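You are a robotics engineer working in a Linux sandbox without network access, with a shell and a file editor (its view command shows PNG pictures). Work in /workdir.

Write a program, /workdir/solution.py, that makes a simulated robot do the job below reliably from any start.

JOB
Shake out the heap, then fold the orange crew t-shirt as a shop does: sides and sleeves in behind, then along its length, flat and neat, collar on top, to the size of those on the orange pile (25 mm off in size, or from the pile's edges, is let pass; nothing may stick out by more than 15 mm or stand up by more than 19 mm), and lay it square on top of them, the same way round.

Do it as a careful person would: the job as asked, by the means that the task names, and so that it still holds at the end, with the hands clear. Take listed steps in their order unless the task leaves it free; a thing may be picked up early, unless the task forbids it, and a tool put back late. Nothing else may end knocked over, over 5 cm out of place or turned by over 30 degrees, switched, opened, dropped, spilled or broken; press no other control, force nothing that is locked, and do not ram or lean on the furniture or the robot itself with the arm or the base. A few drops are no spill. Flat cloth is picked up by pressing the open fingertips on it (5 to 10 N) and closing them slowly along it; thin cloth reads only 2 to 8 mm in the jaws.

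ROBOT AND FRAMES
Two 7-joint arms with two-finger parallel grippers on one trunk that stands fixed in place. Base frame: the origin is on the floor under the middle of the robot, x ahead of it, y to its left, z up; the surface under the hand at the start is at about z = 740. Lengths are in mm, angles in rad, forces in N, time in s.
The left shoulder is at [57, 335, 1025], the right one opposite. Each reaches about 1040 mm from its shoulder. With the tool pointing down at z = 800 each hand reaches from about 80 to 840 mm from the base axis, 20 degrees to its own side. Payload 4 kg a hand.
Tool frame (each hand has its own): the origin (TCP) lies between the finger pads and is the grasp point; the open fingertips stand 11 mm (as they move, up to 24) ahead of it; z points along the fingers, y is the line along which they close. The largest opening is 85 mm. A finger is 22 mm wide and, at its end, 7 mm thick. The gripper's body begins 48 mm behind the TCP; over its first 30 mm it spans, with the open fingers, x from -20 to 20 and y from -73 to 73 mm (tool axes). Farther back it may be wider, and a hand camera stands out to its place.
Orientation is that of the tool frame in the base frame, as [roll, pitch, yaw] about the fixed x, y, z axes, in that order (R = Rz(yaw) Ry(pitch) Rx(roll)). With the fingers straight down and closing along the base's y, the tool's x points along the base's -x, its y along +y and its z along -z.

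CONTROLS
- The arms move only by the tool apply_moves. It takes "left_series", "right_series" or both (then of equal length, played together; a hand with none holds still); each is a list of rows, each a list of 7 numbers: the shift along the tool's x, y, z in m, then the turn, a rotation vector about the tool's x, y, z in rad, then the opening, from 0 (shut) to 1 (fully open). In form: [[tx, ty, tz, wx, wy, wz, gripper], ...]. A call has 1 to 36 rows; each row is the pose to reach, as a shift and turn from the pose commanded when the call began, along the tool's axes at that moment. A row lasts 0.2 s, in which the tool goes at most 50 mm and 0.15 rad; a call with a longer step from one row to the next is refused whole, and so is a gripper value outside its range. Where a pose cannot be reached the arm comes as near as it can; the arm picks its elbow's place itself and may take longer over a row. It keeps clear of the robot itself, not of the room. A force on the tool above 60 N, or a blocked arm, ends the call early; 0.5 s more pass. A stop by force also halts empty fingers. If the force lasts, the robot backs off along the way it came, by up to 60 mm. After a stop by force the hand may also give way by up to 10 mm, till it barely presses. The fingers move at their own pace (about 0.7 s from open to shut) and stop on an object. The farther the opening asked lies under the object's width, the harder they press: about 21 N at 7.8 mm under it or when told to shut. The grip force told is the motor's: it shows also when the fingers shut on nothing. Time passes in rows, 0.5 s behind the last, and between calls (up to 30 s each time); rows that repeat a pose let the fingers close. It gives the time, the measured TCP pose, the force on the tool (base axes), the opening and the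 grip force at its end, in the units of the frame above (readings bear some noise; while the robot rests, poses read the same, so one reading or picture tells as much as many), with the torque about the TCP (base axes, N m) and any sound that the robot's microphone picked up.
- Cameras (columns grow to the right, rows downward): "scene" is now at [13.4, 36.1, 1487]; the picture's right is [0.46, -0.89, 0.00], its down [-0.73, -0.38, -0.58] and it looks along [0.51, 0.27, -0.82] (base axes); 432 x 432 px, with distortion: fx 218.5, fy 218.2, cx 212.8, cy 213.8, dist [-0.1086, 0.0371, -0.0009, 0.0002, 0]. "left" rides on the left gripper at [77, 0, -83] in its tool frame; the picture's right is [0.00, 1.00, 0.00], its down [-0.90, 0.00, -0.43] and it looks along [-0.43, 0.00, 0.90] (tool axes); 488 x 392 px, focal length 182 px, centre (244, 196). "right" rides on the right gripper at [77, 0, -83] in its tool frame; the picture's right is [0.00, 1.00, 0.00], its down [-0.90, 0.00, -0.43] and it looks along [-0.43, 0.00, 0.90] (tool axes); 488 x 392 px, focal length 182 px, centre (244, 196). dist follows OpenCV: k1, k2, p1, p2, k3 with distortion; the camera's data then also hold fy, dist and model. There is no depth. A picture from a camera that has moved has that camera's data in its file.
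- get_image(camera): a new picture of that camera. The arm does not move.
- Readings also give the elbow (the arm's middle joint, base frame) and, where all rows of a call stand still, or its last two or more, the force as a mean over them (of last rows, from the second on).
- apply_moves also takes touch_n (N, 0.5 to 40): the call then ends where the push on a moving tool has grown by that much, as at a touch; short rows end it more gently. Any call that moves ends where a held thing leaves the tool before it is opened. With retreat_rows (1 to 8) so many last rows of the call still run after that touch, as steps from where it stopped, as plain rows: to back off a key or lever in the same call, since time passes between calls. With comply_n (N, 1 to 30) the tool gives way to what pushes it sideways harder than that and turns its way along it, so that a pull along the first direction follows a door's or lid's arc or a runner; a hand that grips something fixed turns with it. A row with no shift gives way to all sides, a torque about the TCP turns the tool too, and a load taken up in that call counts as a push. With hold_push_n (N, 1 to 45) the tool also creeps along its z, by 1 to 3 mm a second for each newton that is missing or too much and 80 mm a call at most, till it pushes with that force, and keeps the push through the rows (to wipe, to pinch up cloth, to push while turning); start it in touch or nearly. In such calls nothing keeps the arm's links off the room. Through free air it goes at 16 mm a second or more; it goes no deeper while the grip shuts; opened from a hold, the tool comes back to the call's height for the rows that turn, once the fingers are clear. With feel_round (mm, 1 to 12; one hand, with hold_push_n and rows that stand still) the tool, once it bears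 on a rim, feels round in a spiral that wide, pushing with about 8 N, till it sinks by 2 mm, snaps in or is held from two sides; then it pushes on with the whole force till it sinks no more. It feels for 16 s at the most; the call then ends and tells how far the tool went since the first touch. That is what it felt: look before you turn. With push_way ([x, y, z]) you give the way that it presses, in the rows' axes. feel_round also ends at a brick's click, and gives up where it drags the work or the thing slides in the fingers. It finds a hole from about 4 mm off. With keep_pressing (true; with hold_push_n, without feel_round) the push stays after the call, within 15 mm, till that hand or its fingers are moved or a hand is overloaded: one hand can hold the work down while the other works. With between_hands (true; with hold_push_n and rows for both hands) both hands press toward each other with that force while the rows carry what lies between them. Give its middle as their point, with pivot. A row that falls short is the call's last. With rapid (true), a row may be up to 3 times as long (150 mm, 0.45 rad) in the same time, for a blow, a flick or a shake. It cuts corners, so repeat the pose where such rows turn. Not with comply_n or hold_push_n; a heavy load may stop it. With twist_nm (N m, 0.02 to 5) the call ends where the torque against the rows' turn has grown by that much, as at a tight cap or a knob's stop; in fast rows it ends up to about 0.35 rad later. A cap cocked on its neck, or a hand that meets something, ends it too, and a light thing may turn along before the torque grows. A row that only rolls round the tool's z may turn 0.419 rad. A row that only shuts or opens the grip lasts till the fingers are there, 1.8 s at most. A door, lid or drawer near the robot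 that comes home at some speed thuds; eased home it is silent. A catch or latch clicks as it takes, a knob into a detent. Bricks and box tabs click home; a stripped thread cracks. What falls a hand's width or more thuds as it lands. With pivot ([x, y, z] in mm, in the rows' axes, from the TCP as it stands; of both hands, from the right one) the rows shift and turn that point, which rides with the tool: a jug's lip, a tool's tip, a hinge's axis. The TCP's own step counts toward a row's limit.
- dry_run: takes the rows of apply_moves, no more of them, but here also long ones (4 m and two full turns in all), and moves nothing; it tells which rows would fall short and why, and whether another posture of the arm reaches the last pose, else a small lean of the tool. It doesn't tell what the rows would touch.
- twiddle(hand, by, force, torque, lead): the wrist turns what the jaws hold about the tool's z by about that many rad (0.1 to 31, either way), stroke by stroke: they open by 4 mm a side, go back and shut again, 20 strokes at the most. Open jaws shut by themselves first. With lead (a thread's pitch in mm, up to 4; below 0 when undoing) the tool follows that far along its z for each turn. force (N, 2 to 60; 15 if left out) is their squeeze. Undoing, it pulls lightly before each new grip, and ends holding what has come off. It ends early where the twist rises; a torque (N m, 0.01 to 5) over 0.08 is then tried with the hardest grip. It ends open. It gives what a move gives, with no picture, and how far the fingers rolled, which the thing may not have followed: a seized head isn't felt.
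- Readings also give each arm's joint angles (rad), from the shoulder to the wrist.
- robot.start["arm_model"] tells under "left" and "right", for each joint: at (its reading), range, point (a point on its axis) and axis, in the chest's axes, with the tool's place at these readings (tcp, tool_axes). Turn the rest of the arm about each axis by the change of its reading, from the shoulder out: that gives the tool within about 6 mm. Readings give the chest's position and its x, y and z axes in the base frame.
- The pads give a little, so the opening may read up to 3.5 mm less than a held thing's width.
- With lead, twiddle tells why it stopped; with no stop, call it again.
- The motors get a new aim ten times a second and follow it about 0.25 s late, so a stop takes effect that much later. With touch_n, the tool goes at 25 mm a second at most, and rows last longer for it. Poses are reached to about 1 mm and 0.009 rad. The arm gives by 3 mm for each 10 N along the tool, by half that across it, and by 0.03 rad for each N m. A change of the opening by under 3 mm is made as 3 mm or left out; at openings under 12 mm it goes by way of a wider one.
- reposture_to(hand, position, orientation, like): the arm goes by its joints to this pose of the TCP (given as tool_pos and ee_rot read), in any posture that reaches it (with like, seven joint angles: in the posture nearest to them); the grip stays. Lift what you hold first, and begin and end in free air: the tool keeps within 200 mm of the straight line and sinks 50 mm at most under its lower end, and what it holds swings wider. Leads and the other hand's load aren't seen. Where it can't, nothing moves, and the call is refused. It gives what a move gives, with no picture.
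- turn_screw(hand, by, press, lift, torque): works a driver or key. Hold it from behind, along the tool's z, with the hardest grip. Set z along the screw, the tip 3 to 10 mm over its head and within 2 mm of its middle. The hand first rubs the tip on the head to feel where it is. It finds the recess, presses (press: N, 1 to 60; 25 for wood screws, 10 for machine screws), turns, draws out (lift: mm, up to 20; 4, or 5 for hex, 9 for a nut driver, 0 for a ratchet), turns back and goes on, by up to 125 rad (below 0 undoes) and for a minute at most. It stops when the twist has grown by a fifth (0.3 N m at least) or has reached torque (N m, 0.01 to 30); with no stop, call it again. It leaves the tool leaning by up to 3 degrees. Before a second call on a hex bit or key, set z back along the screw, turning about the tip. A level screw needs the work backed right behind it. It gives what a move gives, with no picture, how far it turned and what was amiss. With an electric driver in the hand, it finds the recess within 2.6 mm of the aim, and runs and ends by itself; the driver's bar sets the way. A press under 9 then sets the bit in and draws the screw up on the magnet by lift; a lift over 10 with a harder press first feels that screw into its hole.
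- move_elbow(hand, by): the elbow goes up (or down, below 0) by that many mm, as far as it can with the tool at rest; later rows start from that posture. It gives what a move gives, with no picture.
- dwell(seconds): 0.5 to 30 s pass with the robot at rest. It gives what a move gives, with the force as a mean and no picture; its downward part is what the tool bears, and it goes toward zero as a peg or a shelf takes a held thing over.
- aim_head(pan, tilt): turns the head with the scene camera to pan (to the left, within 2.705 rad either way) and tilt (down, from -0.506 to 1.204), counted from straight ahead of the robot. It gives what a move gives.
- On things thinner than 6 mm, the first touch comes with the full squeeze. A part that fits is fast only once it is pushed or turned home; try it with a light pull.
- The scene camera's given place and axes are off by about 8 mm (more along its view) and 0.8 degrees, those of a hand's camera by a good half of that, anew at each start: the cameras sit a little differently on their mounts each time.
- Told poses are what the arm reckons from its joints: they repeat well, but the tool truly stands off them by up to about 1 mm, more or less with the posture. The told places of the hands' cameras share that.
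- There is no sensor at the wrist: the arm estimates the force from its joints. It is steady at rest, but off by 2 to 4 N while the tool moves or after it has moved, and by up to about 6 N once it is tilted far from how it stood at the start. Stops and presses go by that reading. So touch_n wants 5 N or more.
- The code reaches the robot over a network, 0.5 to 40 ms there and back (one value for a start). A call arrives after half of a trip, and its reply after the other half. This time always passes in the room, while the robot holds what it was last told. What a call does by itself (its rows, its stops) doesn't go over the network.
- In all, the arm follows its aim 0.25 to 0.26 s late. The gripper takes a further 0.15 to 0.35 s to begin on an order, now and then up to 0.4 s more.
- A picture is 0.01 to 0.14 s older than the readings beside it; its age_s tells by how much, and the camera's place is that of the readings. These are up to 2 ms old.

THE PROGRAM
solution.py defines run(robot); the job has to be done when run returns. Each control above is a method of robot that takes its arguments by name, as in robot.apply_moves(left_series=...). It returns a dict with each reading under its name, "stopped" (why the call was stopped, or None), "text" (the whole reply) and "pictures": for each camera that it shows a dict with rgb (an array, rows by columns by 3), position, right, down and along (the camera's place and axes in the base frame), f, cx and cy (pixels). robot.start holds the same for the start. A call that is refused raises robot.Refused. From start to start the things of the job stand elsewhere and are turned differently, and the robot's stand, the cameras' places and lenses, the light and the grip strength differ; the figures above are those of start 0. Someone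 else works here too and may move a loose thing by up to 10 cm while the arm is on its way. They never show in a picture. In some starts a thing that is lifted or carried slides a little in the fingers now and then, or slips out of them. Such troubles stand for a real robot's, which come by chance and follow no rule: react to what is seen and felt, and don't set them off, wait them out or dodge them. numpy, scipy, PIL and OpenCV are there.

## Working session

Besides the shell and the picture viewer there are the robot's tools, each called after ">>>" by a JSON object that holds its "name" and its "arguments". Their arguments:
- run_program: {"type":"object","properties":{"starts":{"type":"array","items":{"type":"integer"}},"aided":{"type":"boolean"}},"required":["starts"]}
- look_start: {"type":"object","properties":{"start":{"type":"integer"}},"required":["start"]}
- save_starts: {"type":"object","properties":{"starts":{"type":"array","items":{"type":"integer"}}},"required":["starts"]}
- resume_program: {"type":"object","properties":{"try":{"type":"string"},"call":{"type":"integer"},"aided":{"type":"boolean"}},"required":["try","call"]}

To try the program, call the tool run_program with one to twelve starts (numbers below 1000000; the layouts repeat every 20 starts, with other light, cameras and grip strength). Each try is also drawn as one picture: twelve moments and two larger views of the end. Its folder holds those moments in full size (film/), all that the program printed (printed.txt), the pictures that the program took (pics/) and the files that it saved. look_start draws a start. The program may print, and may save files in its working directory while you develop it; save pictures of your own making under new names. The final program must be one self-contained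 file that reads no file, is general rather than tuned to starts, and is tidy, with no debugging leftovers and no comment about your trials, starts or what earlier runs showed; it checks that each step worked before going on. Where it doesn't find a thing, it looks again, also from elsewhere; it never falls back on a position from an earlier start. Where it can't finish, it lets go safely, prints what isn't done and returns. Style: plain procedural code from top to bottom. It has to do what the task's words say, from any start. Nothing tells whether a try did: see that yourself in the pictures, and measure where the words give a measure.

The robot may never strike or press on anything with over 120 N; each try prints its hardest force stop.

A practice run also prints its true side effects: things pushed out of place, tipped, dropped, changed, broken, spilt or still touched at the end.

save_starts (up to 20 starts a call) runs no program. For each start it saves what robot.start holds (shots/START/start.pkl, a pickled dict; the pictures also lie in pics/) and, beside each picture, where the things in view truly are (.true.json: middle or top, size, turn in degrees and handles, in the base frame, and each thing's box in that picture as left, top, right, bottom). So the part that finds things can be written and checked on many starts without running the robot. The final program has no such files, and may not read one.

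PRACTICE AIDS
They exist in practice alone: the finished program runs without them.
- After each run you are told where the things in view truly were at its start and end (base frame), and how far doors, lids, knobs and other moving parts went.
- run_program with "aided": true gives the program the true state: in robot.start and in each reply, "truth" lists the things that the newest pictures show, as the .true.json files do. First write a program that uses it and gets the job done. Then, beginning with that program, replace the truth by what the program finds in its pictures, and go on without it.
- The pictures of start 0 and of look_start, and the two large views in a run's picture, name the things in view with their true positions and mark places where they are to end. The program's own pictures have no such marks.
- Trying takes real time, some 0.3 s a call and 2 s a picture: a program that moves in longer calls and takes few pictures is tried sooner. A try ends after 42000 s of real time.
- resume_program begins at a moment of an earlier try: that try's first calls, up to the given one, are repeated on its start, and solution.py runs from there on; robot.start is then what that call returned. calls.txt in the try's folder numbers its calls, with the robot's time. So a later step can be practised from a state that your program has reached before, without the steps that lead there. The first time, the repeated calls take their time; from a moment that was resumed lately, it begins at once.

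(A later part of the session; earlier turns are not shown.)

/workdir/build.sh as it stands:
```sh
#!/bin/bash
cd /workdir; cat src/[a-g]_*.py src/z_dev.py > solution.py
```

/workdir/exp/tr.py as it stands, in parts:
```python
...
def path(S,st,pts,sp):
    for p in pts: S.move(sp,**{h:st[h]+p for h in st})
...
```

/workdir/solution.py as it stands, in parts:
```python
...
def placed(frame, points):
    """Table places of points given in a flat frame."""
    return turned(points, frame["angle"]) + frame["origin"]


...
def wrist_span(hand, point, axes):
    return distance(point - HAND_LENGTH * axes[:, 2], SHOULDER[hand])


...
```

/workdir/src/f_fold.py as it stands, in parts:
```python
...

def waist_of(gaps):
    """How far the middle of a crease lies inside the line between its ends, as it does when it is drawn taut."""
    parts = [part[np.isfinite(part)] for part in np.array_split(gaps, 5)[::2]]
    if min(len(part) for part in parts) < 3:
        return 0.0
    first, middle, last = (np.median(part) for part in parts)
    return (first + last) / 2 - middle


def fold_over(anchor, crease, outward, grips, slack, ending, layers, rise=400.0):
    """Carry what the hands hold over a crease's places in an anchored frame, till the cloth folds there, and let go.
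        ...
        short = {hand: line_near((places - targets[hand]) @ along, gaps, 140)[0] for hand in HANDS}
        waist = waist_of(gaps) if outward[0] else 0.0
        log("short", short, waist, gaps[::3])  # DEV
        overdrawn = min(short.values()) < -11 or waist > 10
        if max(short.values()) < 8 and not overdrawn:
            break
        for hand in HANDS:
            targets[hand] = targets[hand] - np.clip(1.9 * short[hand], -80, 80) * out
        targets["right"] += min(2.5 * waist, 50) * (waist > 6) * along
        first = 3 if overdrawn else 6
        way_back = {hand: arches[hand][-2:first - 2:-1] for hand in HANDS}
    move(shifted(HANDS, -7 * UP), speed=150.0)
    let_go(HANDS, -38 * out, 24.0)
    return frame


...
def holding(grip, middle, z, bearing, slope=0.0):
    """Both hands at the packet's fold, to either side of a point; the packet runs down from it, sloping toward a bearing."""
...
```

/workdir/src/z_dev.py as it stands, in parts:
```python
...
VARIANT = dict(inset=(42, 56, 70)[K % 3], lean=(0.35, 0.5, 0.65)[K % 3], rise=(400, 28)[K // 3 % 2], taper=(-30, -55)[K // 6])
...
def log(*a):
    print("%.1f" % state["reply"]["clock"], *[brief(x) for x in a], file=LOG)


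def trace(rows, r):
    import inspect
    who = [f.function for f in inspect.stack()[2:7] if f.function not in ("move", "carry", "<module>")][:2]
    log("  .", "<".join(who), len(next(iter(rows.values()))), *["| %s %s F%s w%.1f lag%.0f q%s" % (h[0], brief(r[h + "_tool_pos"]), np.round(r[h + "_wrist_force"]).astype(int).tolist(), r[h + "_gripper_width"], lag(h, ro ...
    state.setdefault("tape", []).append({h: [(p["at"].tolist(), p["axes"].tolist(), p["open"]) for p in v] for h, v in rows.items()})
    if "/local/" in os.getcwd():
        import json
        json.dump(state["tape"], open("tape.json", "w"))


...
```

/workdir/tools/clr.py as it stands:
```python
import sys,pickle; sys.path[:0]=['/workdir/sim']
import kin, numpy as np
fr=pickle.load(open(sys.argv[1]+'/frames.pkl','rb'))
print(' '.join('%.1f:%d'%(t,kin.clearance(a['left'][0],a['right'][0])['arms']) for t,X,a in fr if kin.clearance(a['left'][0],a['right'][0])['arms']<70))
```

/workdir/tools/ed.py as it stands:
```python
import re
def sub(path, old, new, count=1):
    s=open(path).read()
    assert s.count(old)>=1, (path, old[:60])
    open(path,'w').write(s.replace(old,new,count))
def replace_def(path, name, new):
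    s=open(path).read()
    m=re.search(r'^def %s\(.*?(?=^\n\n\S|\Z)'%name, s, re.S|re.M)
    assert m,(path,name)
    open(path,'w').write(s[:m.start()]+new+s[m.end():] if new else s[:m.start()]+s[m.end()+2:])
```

```bash
cd /workdir; for f in /tmp/ff2.txt /tmp/ff3.txt; do tail -n 5 $f; done; for k in 2 3; do grep -v " pic " local/f_$k/log.txt | cut -c1-270 | awk '$1>10' ; python3 tools/clr.py local/f_$k; done
```

```text
10.9   . play<press_and_shut 2 | l [915,34,771] F[0, 0, 16] w1.5 lag5 q[0.2, 1.4, -0.4, 0.6, 0.6, 0.6, -0.2] | r [438,-113,769] F[0, 0, 16] w1.5 lag5 q[0.8, 0.7, 0.4, 1.9, -0.5, 0.6, -0.7]  t5
12.2   . play<press_and_shut 4 | l [915,34,790] F[0, 0, 0] w1.5 lag1 q[0.2, 1.4, -0.4, 0.6, 0.6, 0.6, -0.2] | r [438,-112,788] F[0, 0, 0] w1.5 lag1 q[0.8, 0.7, 0.5, 1.9, -0.5, 0.7, -0.7]  t7
12.2 sleeve -330 520 [-330,475]
12.2 follow [-0.29,-1.55,0.07] 35 36 141
14.7   . play<swing_over 10 | l [903,184,789] F[0, 0, 0] w1.5 lag0 q[0.1, 1.3, -0.4, 0.7, 0.5, 0.7, -0.2] | r [455,227,784] F[0, 0, 0] w1.5 lag0 q[0.9, 0.9, 0.0, 1.5, -0.9, 0.3, -0.6]  t13
14.7 follow [1.42,0.17,0.60] 40 44 141
14.7 short {left=7.18 right=-5.10} 0.00 [8.00,7.28,9,nan,nan,nan,nan,nan,nan,nan,nan,-5.65,-9,-11,-14]
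15.4   . play<fold_over 1 | l [903,184,782] F[0, 0, 0] w1.5 lag0 q[0.1, 1.3, -0.4, 0.7, 0.5, 0.7, -0.2] | r [455,228,777] F[0, 0, 0] w1.5 lag0 q[0.9, 0.9, 0.0, 1.5, -0.9, 0.3, -0.5]  t14
16.9   . play<let_go 4 | l [900,222,879] F[0, 0, 0] w24.0 lag2 q[-0.0, 1.2, -0.5, 0.6, 0.5, 0.8, -0.1] | r [452,265,875] F[0, 0, 0] w24.0 lag2 q[1.1, 0.8, 0.3, 1.4, -0.8, 0.6, -0.8]  t17
18.8   . play<go_and_look 7 | l [308,380,1292] F[0, 0, 0] w85.0 lag1 q[-0.7, -0.3, -0.1, 1.4, -0.3, 1.7, 0.5] | r [372,37,1192] F[0, 0, 0] w85.0 lag1 q[1.2, 0.1, 0.4, 1.4, 0.0, 1.3, -0.2]  t17
18.8 FIT {score=0 origin=[938,260] angle=1.66 ink=0 face=None area=262 neck=0.75 sh=[0.29,0.90] sl=[0.00,0.72] side=[0.00,0.98] hem=[0.02,0.97]}
18.8 side {right=[338,492] left=[223,18]} [-26,-24,-23,-21,-19,-17,-16,-11,-10,-3.62,-2.84,0.93,7.69,11,15] -3.64
18.8 pinch {left=[900,481] right=[417,553]} 38 0
21.0   . play<press_and_shut 9 | l [888,479,770] F[0, 0, 6] w38.0 lag3 q[-0.3, 1.2, -0.2, 0.8, 0.3, 0.5, -0.2] | r [410,537,768] F[0, 0, 7] w38.0 lag4 q[1.2, 1.4, 0.1, 0.6, -0.1, 0.3, 0.1]  t19
21.9   . play<press_and_shut 2 | l [887,479,771] F[0, 0, 16] w1.9 lag5 q[-0.3, 1.2, -0.2, 0.8, 0.3, 0.5, -0.2] | r [410,536,767] F[0, 0, 10] w1.9 lag3 q[1.2, 1.4, 0.1, 0.6, -0.1, 0.3, 0.1]  t21
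23.2   . play<press_and_shut 4 | l [887,479,790] F[0, 0, 0] w1.9 lag1 q[-0.3, 1.2, -0.2, 0.8, 0.3, 0.6, -0.2] | r [410,536,788] F[0, 0, 0] w1.9 lag1 q[1.2, 1.4, 0.1, 0.6, -0.1, 0.3, 0.1]  t24
23.2 follow [-0.72,6.43,0.85] 64 85 135
25.7   . play<swing_over 10 | l [901,298,791] F[0, 0, 0] w1.9 lag0 q[-0.0, 1.2, -0.3, 0.8, 0.4, 0.6, -0.2] | r [447,186,787] F[0, 0, 0] w1.9 lag0 q[1.1, 0.9, 0.3, 1.5, -0.6, 0.5, -0.9]  t29
25.7 follow [0.26,5.68,0.75] 64 85 135
25.7 short {left=11 right=16} 2.71 [11,10,11,10,9,9,10,10,9,12,12,15,14,15,16]
27.4   . play<swing_over 6 | l [903,277,791] F[0, 0, 0] w1.9 lag0 q[-0.0, 1.2, -0.3, 0.8, 0.4, 0.6, -0.2] | r [450,157,787] F[0, 0, 0] w1.9 lag0 q[1.0, 0.8, 0.3, 1.6, -0.6, 0.5, -0.8]  t33
27.4 follow [0.41,4.20,0.54] 59 80 135
27.4 short {left=1.56 right=3.78} 3.17 [2.52,1.64,2.05,0.32,0.91,0.92,0.44,1.60,1.30,2.99,4.55,5.22,5.93,6.08,7.77]
28.1   . play<fold_over 1 | l [903,277,784] F[0, 0, 0] w1.9 lag0 q[-0.0, 1.2, -0.3, 0.8, 0.4, 0.6, -0.2] | r [450,157,780] F[0, 0, 0] w1.9 lag0 q[1.0, 0.8, 0.2, 1.6, -0.6, 0.5, -0.8]  t35
29.6   . play<let_go 4 | l [906,239,881] F[0, 0, 0] w24.0 lag2 q[0.0, 1.1, -0.3, 0.6, 0.3, 0.8, -0.2] | r [454,119,878] F[0, 0, 0] w24.0 lag2 q[1.0, 0.6, 0.3, 1.6, -0.5, 0.6, -0.9]  t38
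31.5   . play<go_and_look 7 | l [308,380,1292] F[0, 0, 0] w85.0 lag1 q[-0.5, -0.3, -0.0, 1.4, -0.2, 1.7, 0.4] | r [372,37,1192] F[0, 0, 0] w85.0 lag1 q[1.2, 0.1, 0.3, 1.4, 0.0, 1.3, -0.2]  t38
31.5 strip [[-155,-152,-146,-143,-141,-129,-120],[111,114,117,120,123,128,128]] -10 666
31.5 pinch {left=[918,345] right=[927,141]} 76 0
33.8   . play<press_and_shut 9 | l [911,346,763] F[0, 0, 0] w76.0 lag2 q[-0.1, 1.3, -0.2, 0.5, 0.1, 0.8, 0.0] | r [916,135,762] F[0, 0, 0] w76.0 lag2 q[0.5, 1.5, -0.1, 0.5, -0.4, 0.1, 0.4]  t40
34.7   . play<press_and_shut 2 | l [907,347,769] F[0, 0, 14] w2.1 lag4 q[-0.1, 1.3, -0.2, 0.6, 0.1, 0.8, 0.0] | r [910,131,766] F[0, 0, 18] w2.1 lag6 q[0.4, 1.5, -0.1, 0.5, -0.4, 0.1, 0.4]  t42
36.0   . play<press_and_shut 4 | l [907,347,789] F[0, 0, 0] w2.1 lag1 q[-0.1, 1.3, -0.2, 0.6, 0.1, 0.8, 0.0] | r [910,131,785] F[0, 0, 0] w2.1 lag1 q[0.4, 1.4, -0.1, 0.6, -0.4, 0.1, 0.4]  t45
36.0 follow [1.18,4.02,0.41] 79 93 93
39.3   . play<swing_over 14 | l [349,317,803] F[0, 0, 0] w2.1 lag1 q[-0.9, 0.8, -0.9, 2.1, 0.3, 0.7, 2.1] | r [376,98,803] F[0, 0, 0] w2.1 lag0 q[0.4, 0.9, -0.5, 1.6, -0.1, 0.7, 1.7]  t53
39.3 follow [0.39,0.41,0.01] 37 52 93
39.3 short {left=9 right=4.30} 0.00 [9,9,7.50,7.02,7.09,5.85,5.87,4.22,3.00,nan]
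41.8   . play<swing_over 10 | l [332,315,803] F[0, 0, 0] w2.1 lag0 q[-0.9, 0.8, -0.9, 2.2, 0.4, 0.7, 2.0] | r [368,97,803] F[0, 0, 0] w2.1 lag0 q[0.4, 0.9, -0.5, 1.6, -0.1, 0.7, 1.7]  t59
41.8 follow [-1.76,-2.36,-0.07] 36 51 93
41.8 short {left=2.06 right=5.63} 0.00 [-2.51,0.64,5.01,4.52,5.57,6.68,6.43,6.38,5.00,nan]
42.5   . play<fold_over 1 | l [332,315,796] F[0, 0, 0] w2.1 lag0 q[-0.9, 0.8, -0.9, 2.2, 0.4, 0.7, 2.0] | r [367,97,796] F[0, 0, 0] w2.1 lag0 q[0.4, 0.9, -0.5, 1.6, -0.1, 0.6, 1.7]  t60
43.9   . play<let_go 4 | l [294,312,893] F[0, 0, 0] w24.0 lag2 q[-1.2, 0.6, -1.2, 2.2, 0.2, 0.9, 2.1] | r [330,93,893] F[0, 0, 0] w24.0 lag2 q[0.4, 0.7, -0.6, 1.7, -0.1, 0.8, 1.6]  t64
46.6   . play<go_and_look 11 | l [480,660,1150] F[0, 0, 0] w84.5 lag1 q[-1.0, 0.4, -0.5, 1.1, 0.2, 1.4, -0.1] | r [554,-304,1136] F[0, 0, 0] w84.5 lag1 q[0.1, 0.3, 0.1, 1.2, -0.0, 1.5, -0.0]  t70
46.6 pile {origin=[648,-304] angle=0.26 size=[352,273] top=779}
48.1   . play<go_and_look 5 | l [480,660,1150] F[0, 0, 0] w84.5 lag0 q[-1.0, 0.4, -0.5, 1.1, 0.2, 1.4, -0.1] | r [355,149,1136] F[0, 0, 0] w84.5 lag1 q[1.0, 0.6, -0.1, 0.8, 0.2, 1.7, -1.1]  t73
48.1 strip [[-162,-170,-179,-187,-194,-190,-165],[140,146,156,160,166,160,140]] 325 668
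48.1 packet [-148,152] {left=325 right=328} 341
48.1 pinch {left=[590,277] right=[598,156]} 64 0
50.6   . play<press_and_shut 10 | l [591,288,770] F[0, 0, 15] w64.0 lag6 q[-0.7, 1.3, -1.0, 1.4, 0.3, 1.0, 1.3] | r [601,145,772] F[0, 0, 21] w64.0 lag8 q[0.2, 1.3, -0.8, 0.9, 0.2, 0.9, 1.1]  t76
51.5   . play<press_and_shut 2 | l [591,291,770] F[0, 0, 0] w2.2 lag0 q[-0.7, 1.3, -1.0, 1.4, 0.3, 1.0, 1.4] | r [602,142,772] F[0, 0, 3] w2.2 lag1 q[0.2, 1.3, -0.8, 0.9, 0.2, 0.9, 1.1]  t78
52.8   . play<press_and_shut 4 | l [591,291,794] F[0, 0, 0] w2.2 lag1 q[-0.7, 1.2, -1.0, 1.4, 0.3, 1.0, 1.3] | r [602,142,796] F[0, 0, 0] w2.2 lag1 q[0.2, 1.3, -0.8, 0.9, 0.2, 0.9, 1.1]  t81
53.5   . play<spread_out 1 | l [591,291,772] F[0, 0, 0] w2.2 lag1 q[-0.7, 1.3, -1.0, 1.4, 0.3, 1.0, 1.4] | r [602,142,772] F[0, 0, 0] w2.2 lag1 q[0.2, 1.3, -0.8, 0.9, 0.2, 0.9, 1.1]  t83
55.0   . play<spread_out 3 | l [591,291,807] F[0, 0, 0] w64.0 lag1 q[-0.7, 1.2, -1.0, 1.4, 0.3, 1.0, 1.3] | r [602,143,807] F[0, 0, 0] w64.0 lag1 q[0.2, 1.3, -0.8, 0.9, 0.2, 0.9, 1.1]  t87
55.0 pinch {left=[583,273] right=[590,158]} 64 1
56.3   . play<press_and_shut 4 | l [584,282,768] F[0, 0, 18] w78.1 lag7 q[-0.7, 1.3, -1.0, 1.4, 0.3, 0.9, 1.3] | r [593,150,765] F[0, 0, 8] w78.1 lag4 q[0.2, 1.3, -0.8, 1.0, 0.2, 0.9, 1.1]  t90
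57.2   . play<press_and_shut 2 | l [584,287,772] F[0, 0, 11] w2.6 lag3 q[-0.7, 1.3, -1.0, 1.4, 0.3, 0.9, 1.4] | r [594,145,772] F[0, 0, 20] w5.6 lag6 q[0.2, 1.3, -0.8, 1.0, 0.2, 0.9, 1.1]  t92
58.5   . play<press_and_shut 4 | l [584,287,793] F[0, 0, 0] w2.6 lag1 q[-0.7, 1.2, -1.0, 1.4, 0.3, 1.0, 1.3] | r [594,145,790] F[0, 0, 0] w5.6 lag1 q[0.2, 1.3, -0.8, 1.0, 0.2, 0.9, 1.1]  t95
59.2   . play<spread_out 1 | l [584,287,772] F[0, 0, 0] w2.6 lag1 q[-0.7, 1.2, -1.0, 1.4, 0.3, 0.9, 1.4]  t97
60.6   . play<spread_out 3 | l [584,287,807] F[0, 0, 0] w64.0 lag1 q[-0.7, 1.2, -1.0, 1.4, 0.3, 1.0, 1.3]  t101
60.6 pinch {left=[576,270]} 64 2
61.9   . play<press_and_shut 4 | l [576,276,763] F[0, 0, 10] w85.0 lag4 q[-0.7, 1.3, -1.0, 1.5, 0.3, 0.9, 1.3]  t104
62.8   . play<press_and_shut 2 | l [577,283,770] F[0, 0, 16] w3.5 lag5 q[-0.7, 1.2, -1.0, 1.5, 0.3, 0.9, 1.4]  t107
64.1   . play<press_and_shut 4 | l [577,283,790] F[0, 0, 0] w3.5 lag1 q[-0.7, 1.2, -1.0, 1.5, 0.3, 0.9, 1.3]  t110
66.8   . play<lift_onto_pile 11 | l [464,226,1164] F[0, 0, 0] w3.5 lag2 q[-1.2, 0.5, -1.6, 1.6, -0.1, 1.2, 1.2] | r [480,77,1161] F[0, 0, 0] w5.6 lag3 q[-0.1, 0.5, -1.0, 1.3, 0.0, 1.1, 0.9]  t117
69.3   . play<lift_onto_pile 10 | l [794,-188,1154] F[0, 0, 0] w3.5 lag0 q[0.7, 0.8, 0.0, 1.0, 1.0, 0.3, 0.1] | r [832,-334,1151] F[0, 0, 0] w5.6 lag0 q[-0.7, 1.2, -1.4, 0.7, 0.2, 1.0, 2.4]  t122
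69.3 over pile
72.6   . play<lift_onto_pile 14 | l [472,-273,816] F[0, 0, 0] w3.5 lag1 q[1.7, 1.1, 0.9, 1.7, 0.4, -0.2, -0.4] | r [514,-417,816] F[0, 0, 1] w5.6 lag1 q[-1.4, 1.4, -1.3, 1.8, 0.5, 0.7, 2.3]  t130
74.0   . play<let_go 4 | l [426,-285,913] F[0, 0, 0] w30.0 lag2 q[1.7, 0.9, 0.8, 1.7, 0.4, 0.0, -0.3] | r [467,-430,913] F[0, 0, 0] w29.8 lag2 q[-1.6, 1.3, -1.4, 1.9, 0.4, 0.9, 2.2]  t133
75.8   . play<lift_onto_pile 6 | l [450,246,1099] F[0, 0, 0] w30.0 lag4 q[0.8, 0.2, 0.8, 1.5, -0.2, 1.5, 0.2]  t137
77.9   . play<go_and_look 8 | l [480,659,1150] F[0, 0, 0] w85.0 lag1 q[-0.1, 0.5, 1.0, 1.1, -0.5, 1.5, 0.4] | r [554,-244,1136] F[0, 0, 0] w85.0 lag1 q[-0.2, 0.4, -0.7, 1.1, 0.4, 1.5, -0.4]  t142
78.8   . play<go_and_look 2 | l [480,660,1150] F[0, 0, 0] w85.0 lag0 q[-0.1, 0.5, 1.0, 1.1, -0.5, 1.5, 0.4] | r [554,-363,1137] F[0, 0, 0] w85.0 lag1 q[-0.5, 0.4, -0.7, 1.2, 0.3, 1.5, -0.2]  t144
78.8 heights [769,793,826,847]
78.8 bumps [[-83,-52,54],[-127,-99,54],[-149,-51,53],[75,-104,51]]
80.1   . play<pat_flat 4 | r [581,-375,866] F[0, 0, 0] w22.0 lag1 q[-0.4, 0.8, -0.6, 1.5, 0.5, 1.0, -0.3]  t148
82.8   . play<pat_flat 11 | r [517,-391,841] F[0, 0, 0] w22.0 lag1 q[-0.5, 0.7, -0.6, 1.7, 0.5, 0.9, -0.4]  t154
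85.3   . play<pat_flat 10 | r [747,-386,864] F[0, 0, 0] w22.0 lag2 q[-0.2, 1.2, -0.5, 0.6, 0.5, 1.5, -0.1]  t160
86.6   . play<go_and_look 4 | l [480,660,1150] F[0, 0, 0] w85.0 lag0 q[-0.1, 0.5, 1.0, 1.1, -0.5, 1.5, 0.4] | r [555,-245,1136] F[0, 0, 0] w85.0 lag1 q[-0.2, 0.4, -0.7, 1.1, 0.3, 1.5, -0.4]  t162
87.5   . play<go_and_look 2 | l [480,660,1150] F[0, 0, 0] w85.0 lag0 q[-0.1, 0.5, 1.0, 1.1, -0.5, 1.5, 0.4] | r [554,-363,1137] F[0, 0, 0] w85.0 lag1 q[-0.5, 0.4, -0.7, 1.2, 0.3, 1.5, -0.1]  t164
87.5 heights [769,769,783,838]
87.5 bumps [[-123,15,69],[-81,90,44],[148,22,42],[-91,44,39]]
88.4   . play<go_and_look 2 | l [480,660,1150] F[0, 0, 0] w85.0 lag0 q[-0.1, 0.5, 1.0, 1.1, -0.5, 1.5, 0.4] | r [554,-305,1136] F[0, 0, 0] w85.0 lag0 q[-0.3, 0.4, -0.7, 1.2, 0.3, 1.5, -0.3]  t166
88.4 END 69 [131,-2.28,-5.80,157]
90.5   . play<finale 8 | l [588,96,887] F[0, 0, 0] w85.0 lag1 q[0.2, 0.7, 0.2, 1.8, -1.2, 0.9, 2.2]  t170
20.5:48 21.0:64 21.5:63 22.0:66 22.5:66 23.0:57 23.5:43 24.0:36
10.7   . play<press_and_shut 2 | l [896,30,771] F[0, 0, 16] w1.5 lag5 q[0.2, 1.4, -0.4, 0.6, 0.5, 0.6, -0.2] | r [418,-118,769] F[0, 0, 16] w1.5 lag5 q[0.8, 0.7, 0.4, 2.0, -0.5, 0.6, -0.7]  t5
12.0   . play<press_and_shut 4 | l [896,30,790] F[0, 0, 0] w1.5 lag1 q[0.2, 1.3, -0.4, 0.6, 0.5, 0.6, -0.2] | r [418,-118,788] F[0, 0, 0] w1.5 lag1 q[0.8, 0.7, 0.4, 2.0, -0.5, 0.6, -0.8]  t8
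12.0 sleeve -330 520 [-330,475]
12.0 follow [-0.79,-0.32,0.04] 35 37 138
14.5   . play<swing_over 10 | l [882,184,788] F[0, 0, 0] w1.5 lag0 q[0.1, 1.2, -0.4, 0.8, 0.5, 0.6, -0.3] | r [434,227,784] F[0, 0, 0] w1.5 lag0 q[0.9, 0.9, -0.0, 1.6, -0.8, 0.2, -0.6]  t13
14.5 follow [1.01,-0.04,0.12] 59 68 138
14.5 short {left=17 right=5.38} 0.00 [17,16,16,nan,nan,nan,nan,nan,nan,nan,nan,8,3.08,-2.88,-9]
16.2   . play<swing_over 6 | l [879,215,788] F[0, 0, 0] w1.5 lag0 q[0.0, 1.2, -0.4, 0.9, 0.5, 0.6, -0.3] | r [433,237,784] F[0, 0, 0] w1.5 lag0 q[0.9, 0.9, -0.0, 1.6, -0.8, 0.2, -0.6]  t16
16.2 follow [0.78,-0.78,0.14] 86 98 138
16.2 short {left=1.17 right=-1.83} 0.00 [0.79,-0.04,1.97,nan,nan,nan,nan,nan,nan,nan,nan,0.75,-4.85,-10,-16]
16.9   . play<fold_over 1 | l [879,215,782] F[0, 0, 0] w1.5 lag0 q[0.0, 1.2, -0.3, 0.9, 0.5, 0.6, -0.3] | r [433,237,778] F[0, 0, 4] w1.5 lag2 q[0.9, 0.9, -0.0, 1.6, -0.8, 0.2, -0.6]  t18
18.3   . play<let_go 4 | l [877,253,879] F[0, 0, 0] w24.0 lag2 q[-0.1, 1.1, -0.4, 0.8, 0.5, 0.7, -0.2] | r [430,275,875] F[0, 0, 0] w24.0 lag2 q[1.1, 0.8, 0.3, 1.4, -0.7, 0.5, -0.9]  t21
20.2   . play<go_and_look 7 | l [308,380,1292] F[0, 0, 0] w85.0 lag1 q[-0.7, -0.3, -0.2, 1.4, -0.3, 1.7, 0.5] | r [372,37,1192] F[0, 0, 0] w85.0 lag1 q[1.2, 0.1, 0.4, 1.4, 0.0, 1.3, -0.2]  t21
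20.2 FIT {score=0 origin=[917,253] angle=1.66 ink=0 face=None area=255 neck=0.40 sh=[0.21,0.94] sl=[0.00,0.64] side=[0.00,0.97] hem=[0.00,0.87]}
20.2 side {right=[340,486] left=[225,23]} [-14,-12,-10,-11,-10,-7.97,-9,-10,-10,-9,-7.95,-4.39,-0.28,7.37,13] -8
20.2 pinch {left=[873,475] right=[402,547]} 38 0
22.5   . play<press_and_shut 9 | l [861,473,770] F[0, 0, 7] w38.0 lag3 q[-0.3, 1.1, -0.2, 1.0, 0.4, 0.4, -0.2] | r [396,531,768] F[0, 0, 6] w38.0 lag4 q[1.2, 1.4, 0.0, 0.7, -0.1, 0.2, 0.1]  t23
23.4   . play<press_and_shut 2 | l [860,473,771] F[0, 0, 16] w1.9 lag5 q[-0.3, 1.1, -0.2, 1.0, 0.4, 0.4, -0.2] | r [395,530,769] F[0, 0, 16] w1.9 lag5 q[1.2, 1.3, 0.0, 0.7, -0.1, 0.2, 0.1]  t24
24.7   . play<press_and_shut 4 | l [860,473,790] F[0, 0, 0] w1.9 lag1 q[-0.3, 1.1, -0.2, 1.0, 0.3, 0.5, -0.2] | r [395,530,788] F[0, 0, 0] w1.9 lag1 q[1.2, 1.3, 0.0, 0.7, -0.1, 0.2, 0.1]  t27
24.7 follow [-0.13,5.50,0.00] 67 80 131
27.2   . play<swing_over 10 | l [874,272,790] F[0, 0, 0] w1.9 lag0 q[-0.0, 1.1, -0.2, 0.9, 0.4, 0.5, -0.2] | r [432,165,787] F[0, 0, 0] w1.9 lag0 q[1.0, 0.8, 0.3, 1.6, -0.6, 0.4, -0.9]  t32
27.2 follow [0.29,6.92,-1.02] 60 78 131
27.2 short {left=-9 right=3.60} 4.35 [-10,-10,-9,-8,-10,-6.39,-5.44,-4.69,-2.48,-2.07,0.32,3.00,5.70,7.95,9]
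27.9   . play<fold_over 1 | l [874,272,784] F[0, 0, 0] w1.9 lag0 q[-0.0, 1.2, -0.2, 0.9, 0.4, 0.5, -0.2] | r [432,164,780] F[0, 0, 0] w1.9 lag0 q[1.0, 0.8, 0.2, 1.6, -0.6, 0.4, -0.9]  t34
29.3   . play<let_go 4 | l [878,235,881] F[0, 0, 0] w24.0 lag2 q[0.0, 1.1, -0.3, 0.8, 0.3, 0.7, -0.2] | r [436,127,878] F[0, 0, 0] w24.0 lag2 q[1.0, 0.6, 0.3, 1.6, -0.5, 0.6, -0.9]  t37
31.2   . play<go_and_look 7 | l [308,380,1292] F[0, 0, 0] w85.0 lag1 q[-0.5, -0.3, -0.0, 1.4, -0.2, 1.7, 0.4] | r [372,37,1192] F[0, 0, 0] w85.0 lag1 q[1.2, 0.1, 0.3, 1.4, 0.0, 1.3, -0.2]  t37
31.2 strip [[-141,-141,-143,-144,-142,-134,-123],[100,103,108,110,115,117,116]] -1.98 659
31.2 pinch {left=[894,324] right=[894,145]} 76 0
33.5   . play<press_and_shut 9 | l [888,325,766] F[0, 0, 13] w76.0 lag5 q[-0.1, 1.3, -0.2, 0.5, 0.1, 0.9, 0.0] | r [884,139,763] F[0, 0, 0] w76.0 lag2 q[0.5, 1.5, 0.1, 0.5, -0.5, 0.3, 0.3]  t40
34.4   . play<press_and_shut 2 | l [885,326,771] F[0, 0, 9] w3.6 lag2 q[-0.1, 1.3, -0.2, 0.6, 0.1, 0.9, 0.0] | r [879,135,769] F[0, 0, 19] w3.6 lag6 q[0.5, 1.4, 0.1, 0.6, -0.5, 0.3, 0.3]  t42
35.7   . play<press_and_shut 4 | l [885,326,793] F[0, 0, 0] w3.6 lag1 q[-0.1, 1.3, -0.2, 0.5, 0.1, 0.9, 0.0] | r [879,135,787] F[0, 0, 0] w3.6 lag1 q[0.5, 1.4, 0.1, 0.6, -0.5, 0.3, 0.3]  t45
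35.7 follow [10,7.78,0.01] 53 94 94
38.2   . play<swing_over 10 | l [362,296,803] F[0, 0, 0] w3.6 lag0 q[-0.9, 0.9, -1.0, 2.1, 0.5, 0.8, 1.8] | r [390,102,803] F[0, 0, 0] w3.6 lag0 q[0.3, 0.9, -0.6, 1.6, -0.0, 0.7, 1.7]  t51
38.2 follow [4.67,6.36,-0.07] 33 57 94
38.2 short {left=-2.00 right=-6.10} 0.00 [-1.80,0.03,-1.91,-5.69,-6.95,-4.99,-3.61,-4.95,nan,nan]
38.9   . play<fold_over 1 | l [362,296,796] F[0, 0, 0] w3.6 lag0 q[-0.9, 0.9, -1.0, 2.1, 0.5, 0.8, 1.8] | r [390,102,796] F[0, 0, 0] w3.6 lag0 q[0.3, 0.9, -0.6, 1.6, -0.0, 0.7, 1.7]  t53
40.4   . play<let_go 4 | l [324,293,893] F[0, 0, 0] w24.0 lag2 q[-1.1, 0.7, -1.3, 2.1, 0.3, 1.0, 1.9] | r [352,99,894] F[0, 0, 0] w24.0 lag2 q[0.3, 0.7, -0.6, 1.6, -0.1, 0.8, 1.6]  t57
43.1   . play<go_and_look 11 | l [480,660,1150] F[0, 0, 0] w84.5 lag1 q[-1.0, 0.4, -0.6, 1.1, 0.3, 1.5, -0.2] | r [512,-313,1136] F[0, 0, 0] w84.5 lag0 q[0.0, 0.2, -0.0, 1.3, 0.0, 1.4, -0.0]  t61
43.1 pile {origin=[604,-313] angle=-0.00 size=[346,271] top=779}
44.6   . play<go_and_look 5 | l [480,660,1150] F[0, 0, 0] w84.5 lag0 q[-1.0, 0.4, -0.6, 1.1, 0.3, 1.5, -0.2] | r [342,149,1136] F[0, 0, 0] w84.5 lag1 q[1.0, 0.6, -0.3, 0.8, 0.3, 1.7, -1.2]  t61
44.6 strip [[-150,-154,-158,-167,-167,-164,-157],[130,134,140,150,149,141,139]] 305 650
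44.6 packet [-138,139] {left=306 right=310} 342
44.6 pinch {left=[595,289] right=[604,142]} 64 0
47.1   . play<press_and_shut 10 | l [596,298,770] F[0, 0, 15] w64.0 lag6 q[-0.7, 1.2, -1.0, 1.4, 0.5, 1.0, 1.2] | r [607,134,770] F[0, 0, 15] w64.0 lag6 q[0.2, 1.3, -0.8, 0.8, 0.3, 1.0, 1.0]  t64
48.0   . play<press_and_shut 2 | l [596,300,773] F[0, 0, 10] w2.2 lag3 q[-0.7, 1.2, -1.0, 1.3, 0.5, 1.0, 1.2] | r [607,132,777] F[0, 0, 22] w3.7 lag7 q[0.2, 1.3, -0.8, 0.8, 0.3, 1.1, 1.0]  t67
49.3   . play<press_and_shut 4 | l [596,300,794] F[0, 0, 0] w2.2 lag1 q[-0.7, 1.2, -1.0, 1.3, 0.5, 1.1, 1.2] | r [608,131,794] F[0, 0, 0] w3.7 lag1 q[0.2, 1.3, -0.8, 0.8, 0.3, 1.1, 0.9]  t70
50.0   . play<spread_out 1 | l [596,300,773] F[0, 0, 0] w2.2 lag1 q[-0.7, 1.2, -1.0, 1.3, 0.5, 1.0, 1.2] | r [607,131,773] F[0, 0, 0] w3.7 lag1 q[0.2, 1.3, -0.8, 0.8, 0.3, 1.0, 1.0]  t72
51.4   . play<spread_out 3 | l [596,300,807] F[0, 0, 0] w64.0 lag2 q[-0.7, 1.2, -1.0, 1.3, 0.4, 1.1, 1.2] | r [607,132,807] F[0, 0, 0] w64.0 lag1 q[0.2, 1.3, -0.8, 0.8, 0.3, 1.1, 0.9]  t76
51.4 pinch {left=[588,285] right=[597,145]} 64 1
52.7   . play<press_and_shut 4 | l [589,292,766] F[0, 0, 12] w78.1 lag5 q[-0.7, 1.2, -1.0, 1.4, 0.5, 1.0, 1.2] | r [599,139,767] F[0, 0, 18] w78.1 lag7 q[0.3, 1.3, -0.8, 0.8, 0.3, 1.0, 0.9]  t79
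53.6   . play<press_and_shut 2 | l [590,296,775] F[0, 0, 23] w5.6 lag7 q[-0.7, 1.2, -1.0, 1.4, 0.5, 1.0, 1.2] | r [600,135,775] F[0, 0, 17] w5.6 lag5 q[0.2, 1.3, -0.8, 0.8, 0.3, 1.0, 0.9]  t81
54.9   . play<press_and_shut 4 | l [590,296,792] F[0, 0, 0] w5.6 lag1 q[-0.7, 1.2, -1.0, 1.4, 0.4, 1.0, 1.2] | r [600,135,794] F[0, 0, 0] w5.6 lag1 q[0.2, 1.3, -0.8, 0.8, 0.3, 1.1, 0.9]  t85
57.6   . play<lift_onto_pile 11 | l [466,231,1167] F[0, 0, 0] w5.6 lag3 q[-1.1, 0.5, -1.5, 1.5, 0.1, 1.3, 1.1] | r [479,62,1164] F[0, 0, 0] w5.6 lag3 q[0.0, 0.5, -1.0, 1.1, 0.2, 1.2, 0.8]  t91
60.1   . play<lift_onto_pile 10 | l [775,-228,1158] F[0, 0, 0] w5.6 lag0 q[0.5, 0.9, -0.6, 0.8, 1.0, 0.5, 0.6] | r [774,-398,1154] F[0, 0, 0] w5.6 lag0 q[-1.0, 0.9, -1.3, 1.3, 0.2, 0.5, 2.0]  t97
60.1 over pile
63.4   . play<lift_onto_pile 14 | l [441,-228,820] F[0, 0, 9] w5.6 lag3 q[1.7, 1.0, 0.9, 1.9, 0.6, -0.4, -0.4] | r [444,-398,822] F[0, 0, 15] w5.6 lag5 q[-1.5, 1.1, -1.0, 2.3, 0.5, -0.0, 2.0]  t106
64.9   . play<let_go 4 | l [393,-228,915] F[0, 0, 0] w29.8 lag2 q[1.8, 0.7, 0.8, 1.9, 0.7, -0.1, -0.3] | r [396,-398,915] F[0, 0, 0] w29.8 lag2 q[-1.8, 1.0, -1.4, 2.4, 0.4, 0.3, 2.0]  t109
66.6   . play<lift_onto_pile 6 | l [450,246,1098] F[0, 0, 0] w29.8 lag4 q[0.7, 0.2, 0.6, 1.5, -0.1, 1.5, 0.1]  t113
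68.5   . play<go_and_look 7 | l [480,659,1150] F[0, 0, 0] w84.8 lag1 q[-0.1, 0.4, 0.9, 1.1, -0.4, 1.5, 0.3] | r [511,-253,1136] F[0, 0, 0] w84.8 lag1 q[-2.3, -0.4, -2.1, 1.3, -0.4, 1.5, 0.2]  t117
69.4   . play<go_and_look 2 | l [480,660,1150] F[0, 0, 0] w84.8 lag0 q[-0.1, 0.4, 0.9, 1.1, -0.4, 1.5, 0.3] | r [511,-372,1136] F[0, 0, 0] w84.8 lag1 q[-2.6, -0.4, -2.0, 1.3, -0.4, 1.5, 0.5]  t119
69.4 heights [769,799,838,847]
69.4 bumps [[-153,89,48],[-100,92,48],[-58,96,46],[-9,118,45]]
70.7   . play<pat_flat 4 | r [452,-224,866] F[0, 0, 0] w22.0 lag1 q[-2.3, -0.6, -2.2, 1.9, -0.6, 1.0, 0.7]  t122
73.2   . play<pat_flat 10 | r [545,-217,865] F[0, 0, 0] w22.0 lag2 q[-2.4, -0.8, -2.1, 1.6, -0.8, 1.2, 0.7]  t128
75.5   . play<pat_flat 9 | r [596,-196,863] F[0, 0, 0] w22.0 lag2 q[-2.4, -1.0, -2.1, 1.4, -0.9, 1.3, 0.6]  t133
76.8   . play<go_and_look 4 | l [480,660,1150] F[0, 0, 0] w84.8 lag0 q[-0.1, 0.4, 0.9, 1.1, -0.4, 1.5, 0.3] | r [511,-253,1136] F[0, 0, 0] w85.0 lag1 q[-2.2, -0.5, -1.7, 1.3, -0.6, 1.6, 0.4]  t136
77.7   . play<go_and_look 2 | l [480,660,1150] F[0, 0, 0] w84.8 lag0 q[-0.1, 0.4, 0.9, 1.1, -0.4, 1.5, 0.3] | r [511,-372,1136] F[0, 0, 0] w85.0 lag1 q[-2.5, -0.5, -1.7, 1.3, -0.6, 1.6, 0.6]  t137
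77.7 heights [769,769,785,847]
77.7 bumps [[-90,-118,78],[-165,-18,70],[20,80,59],[-81,100,55]]
78.6   . play<go_and_look 2 | l [480,660,1150] F[0, 0, 0] w84.8 lag0 q[-0.1, 0.4, 0.9, 1.1, -0.4, 1.5, 0.3] | r [511,-314,1136] F[0, 0, 0] w85.0 lag0 q[-2.3, -0.5, -1.7, 1.3, -0.6, 1.6, 0.5]  t139
78.6 END 78 [108,22,-6.01,79]
80.7   . play<finale 8 | l [544,88,887] F[0, 0, 0] w84.8 lag1 q[0.2, 0.6, 0.1, 1.9, -1.3, 0.8, 2.2]  t143
21.5:67 22.0:61 24.5:66 25.0:51 25.5:52
```

```bash
cd /workdir; for d in runs/014_start16{0,2,6} runs/014_start171; do grep -B3 -m1 " short " $d/log.txt | grep swing | cut -c1-260; done; cat tools/corner.py | head -50; ls runs/014_start166/pics | head -50
```

```text
73.3   . swing_over<fold_over 9 | l [911,179,789] F[0, -3, 3] w2.9 lag5 q[0.1, 1.3, -0.5, 0.6, 0.6, 0.8, -0.2] | r [385,90,789] F[4, -1, 0] w4.8 lag3 q[0.5, 0.7, -0.4, 2.1, 0.1, -0.1, 0.3]  t3690
67.3   . swing_over<fold_over 9 | l [897,232,789] F[-1, -1, 1] w3.2 lag3 q[-0.0, 1.2, -0.5, 0.8, 0.6, 0.7, -0.3] | r [372,110,789] F[0, 1, 2] w4.3 lag3 q[0.6, 0.7, -0.3, 2.1, 0.3, -0.1, -0.0]  t2917
67.8   . swing_over<fold_over 10 | l [895,222,789] F[-6, -1, 1] w2.0 lag2 q[0.2, 1.2, 0.2, 0.8, -0.2, 0.6, 0.1] | r [381,149,789] F[2, 0, 3] w3.9 lag5 q[0.7, 0.8, -0.3, 1.9, 0.4, -0.1, -0.2]  t2933
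66.5   . swing_over<fold_over 10 | l [868,218,790] F[-2, 0, 0] w1.9 lag2 q[0.1, 1.1, 0.0, 1.0, -0.1, 0.5, 0.0] | r [378,150,789] F[5, -1, -1] w4.9 lag2 q[0.7, 0.8, -0.3, 1.9, 0.2, -0.1, 0.1]  t2957
"""corner.py DIR... : true corners and the hands, in the frame of the fit after the right fold"""
import sys,re,numpy as np
for d in sys.argv[1:]:
    L=open(d+'/log.txt').read().split('\n'); 
    i=[k for k,l in enumerate(L) if ' side {' in l]
    if not i: continue
    m=re.search(r'origin=\[(.*?),(.*?)\] angle=([\d.]+)',L[i[0]-1]); o=np.array(m.groups()[:2],float); a=float(m.group(3))
    R=np.array([[np.cos(a),np.sin(a)],[-np.sin(a),np.cos(a)]]); f=lambda p: np.round(R@(np.array(p[:2],float)-o)).astype(int).tolist()
    j=[k for k,l in enumerate(L) if ' flap ' in l][-1]; print(d[-3:]); last=None; h={}; who='-'
    for l in L[j-12:i[0]]:
        for s in 'lr':
            m=re.search(r'\| %s \[([-\d.]+),([-\d.]+),([-\d.]+)\] F\[(.*?)\] w([\d.]+)'%s,l)
            if m: h[s]=(f(m.groups()[:3]),m.group(4),m.group(5)); who=l.split()[2]
        m=re.search(r'own_corners=(\[\[.*?\]\]).*neck=(\[.*?\])',l)
        if m and m.group(1)!=last:
            last=m.group(1); c=eval(last); print('  ',who[:22].ljust(22),'corners',[f(p) for p in c],'neck',f(eval(m.group(2))),'L',*h.get('l',''),'R',*h.get('r',''))
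000_left.json
000_left.png
000_right.json
000_right.png
000_scene.json
000_scene.png
005_right.json
005_right.png
007_right.json
007_right.png
009_left.json
009_left.png
010_right.json
010_right.png
020_scene.json
020_scene.png
022_left.json
022_left.png
033_scene.json
033_scene.png
035_scene.json
035_scene.png
042_left.json
042_left.png
043_scene.json
043_scene.png
049_scene.json
049_scene.png
050_scene.json
050_scene.png
052_scene.json
052_scene.png
054_scene.json
054_scene.png
059_left.json
059_left.png
060_right.json
060_right.png
065_scene.json
065_scene.png
067_scene.json
067_scene.png
072_left.json
072_left.png
073_right.json
073_right.png
078_scene.json
078_scene.png
080_scene.json
080_scene.png
```

```bash
cd /workdir; python3 - <<'EOF'
import sys
sys.path[:0]=['tools']
from ed import *
f='src/f_fold.py'
replace_def(f,'waist_of','''def waist_of(gaps):
    """How far the middle of a crease lies inside the line between its ends, as it does when it is drawn taut."""
    seen = np.isfinite(gaps)
    places = np.linspace(-1, 1, len(gaps))[seen]
    rows, curve = np.c_[np.ones(len(places)), places, places ** 2 - 1], np.zeros(3)
    for width in (40, 15, 8, 5):
        weighted = rows.T / (1 + ((gaps[seen] - rows @ curve) / width) ** 2)
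        curve = np.linalg.solve(weighted @ rows + np.diag([0.01, 0.01, 0.3]), weighted @ gaps[seen])
    return curve[2]
''')
sub(f,'(waist > 6)','(waist > 7)')
sub('src/z_dev.py','not in ("move", "carry", "<module>")','not in ("move", "play", "carry", "<module>")')
sub('src/z_dev.py','inspect.stack()[2:7]','inspect.stack()[2:8]')
EOF
./build.sh; python3 - <<'EOF'
import re,glob,numpy as np,os
os.makedirs('/tmp/w1',exist_ok=True); os.chdir('/tmp/w1')
import sys; sys.path.insert(0,'/workdir')
import solution as S
for d in sorted(glob.glob('/workdir/runs/014_*')):
    out=[]
    for l in open(d+'/log.txt'):
        if ' short ' in l:
            g=np.array(eval(l[l.rindex('['):].replace('nan','np.nan')),float)
            if len(g)==15: out.append('%.0f'%S.waist_of(np.repeat(g,3)))
    print(d[-3:],out)
# reach of the lay-down for far piles
for inset,lean in ((42,.35),(56,.5),(70,.65)):
    S.VARIANT.update(inset=inset,lean=lean)
    for x,y,a in ((758,-199,-.17),(681,-325,.11),(665,-302,.25),(514,-250,0)):
        pile=dict(origin=np.array([x,y],float),angle=a); g=dict(half=130-inset,stagger=0); L=340
        r=[]
        for al,h,sl in ((L/2+18,L+25,0),(L/2-22,L-40,.1),(-L/2+23,22,1.5)):
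            p=S.holding(g,S.placed(pile,[al,0]),779+h,a,sl)
            r.append([round(S.wrist_span(k,*p[k].values())) for k in S.HANDS]+[np.round(p['left']['axes'][:,2],2).tolist()])
        print(inset,x,y,r)
EOF
```

```text
160 ['-9', '-7', '7']
161 ['-5', '-5', '2']
162 ['-1', '5', '-2']
163 ['-4', '4', '3']
164 ['-5', '-4', '1', '0']
165 []
166 ['16', '13', '1']
167 ['10', '8', '2']
168 ['-10', '-10', '8']
169 ['19', '13', '6']
170 ['4', '1', '11', '5']
171 ['24', '13', '6']
42 758 -199 [[699, 559, [0.87, -0.5, -0.03]], [685, 547, [0.81, -0.49, -0.32]], [473, 317, [0.56, -0.44, -0.7]]]
42 681 -325 [[690, 582, [0.97, -0.24, -0.11]], [689, 579, [0.89, -0.25, -0.39]], [557, 373, [0.66, -0.27, -0.7]]]
42 665 -302 [[685, 621, [0.95, -0.11, -0.29]], [687, 623, [0.84, -0.14, -0.52]], [570, 402, [0.69, -0.18, -0.7]]]
42 514 -250 [[687, 583, [0.6, -0.34, -0.72]], [688, 584, [0.42, -0.34, -0.84]], [396, 156, [0.62, -0.34, -0.7]]]
56 758 -199 [[709, 577, [0.78, -0.62, -0.02]], [686, 553, [0.75, -0.61, -0.26]], [471, 325, [0.5, -0.57, -0.65]]]
56 681 -325 [[686, 622, [0.91, -0.38, -0.16]], [685, 620, [0.82, -0.39, -0.42]], [531, 404, [0.64, -0.41, -0.65]]]
56 665 -302 [[689, 678, [0.88, -0.27, -0.39]], [685, 673, [0.77, -0.3, -0.56]], [541, 434, [0.69, -0.32, -0.65]]]
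56 514 -250 [[688, 611, [0.52, -0.48, -0.71]], [686, 608, [0.34, -0.48, -0.81]], [369, 188, [0.59, -0.48, -0.65]]]
70 758 -199 [[728, 602, [0.68, -0.73, -0.01]], [689, 562, [0.67, -0.73, -0.13]], [478, 342, [0.43, -0.69, -0.59]]]
70 681 -325 [[686, 659, [0.84, -0.52, -0.17]], [689, 662, [0.74, -0.53, -0.43]], [513, 436, [0.6, -0.54, -0.59]]]
70 665 -302 [[658, 687, [0.88, -0.4, -0.26]], [660, 689, [0.77, -0.43, -0.48]], [517, 467, [0.67, -0.45, -0.59]]]
70 514 -250 [[681, 625, [0.45, -0.6, -0.66]], [684, 629, [0.25, -0.6, -0.75]], [349, 221, [0.54, -0.6, -0.59]]]
```

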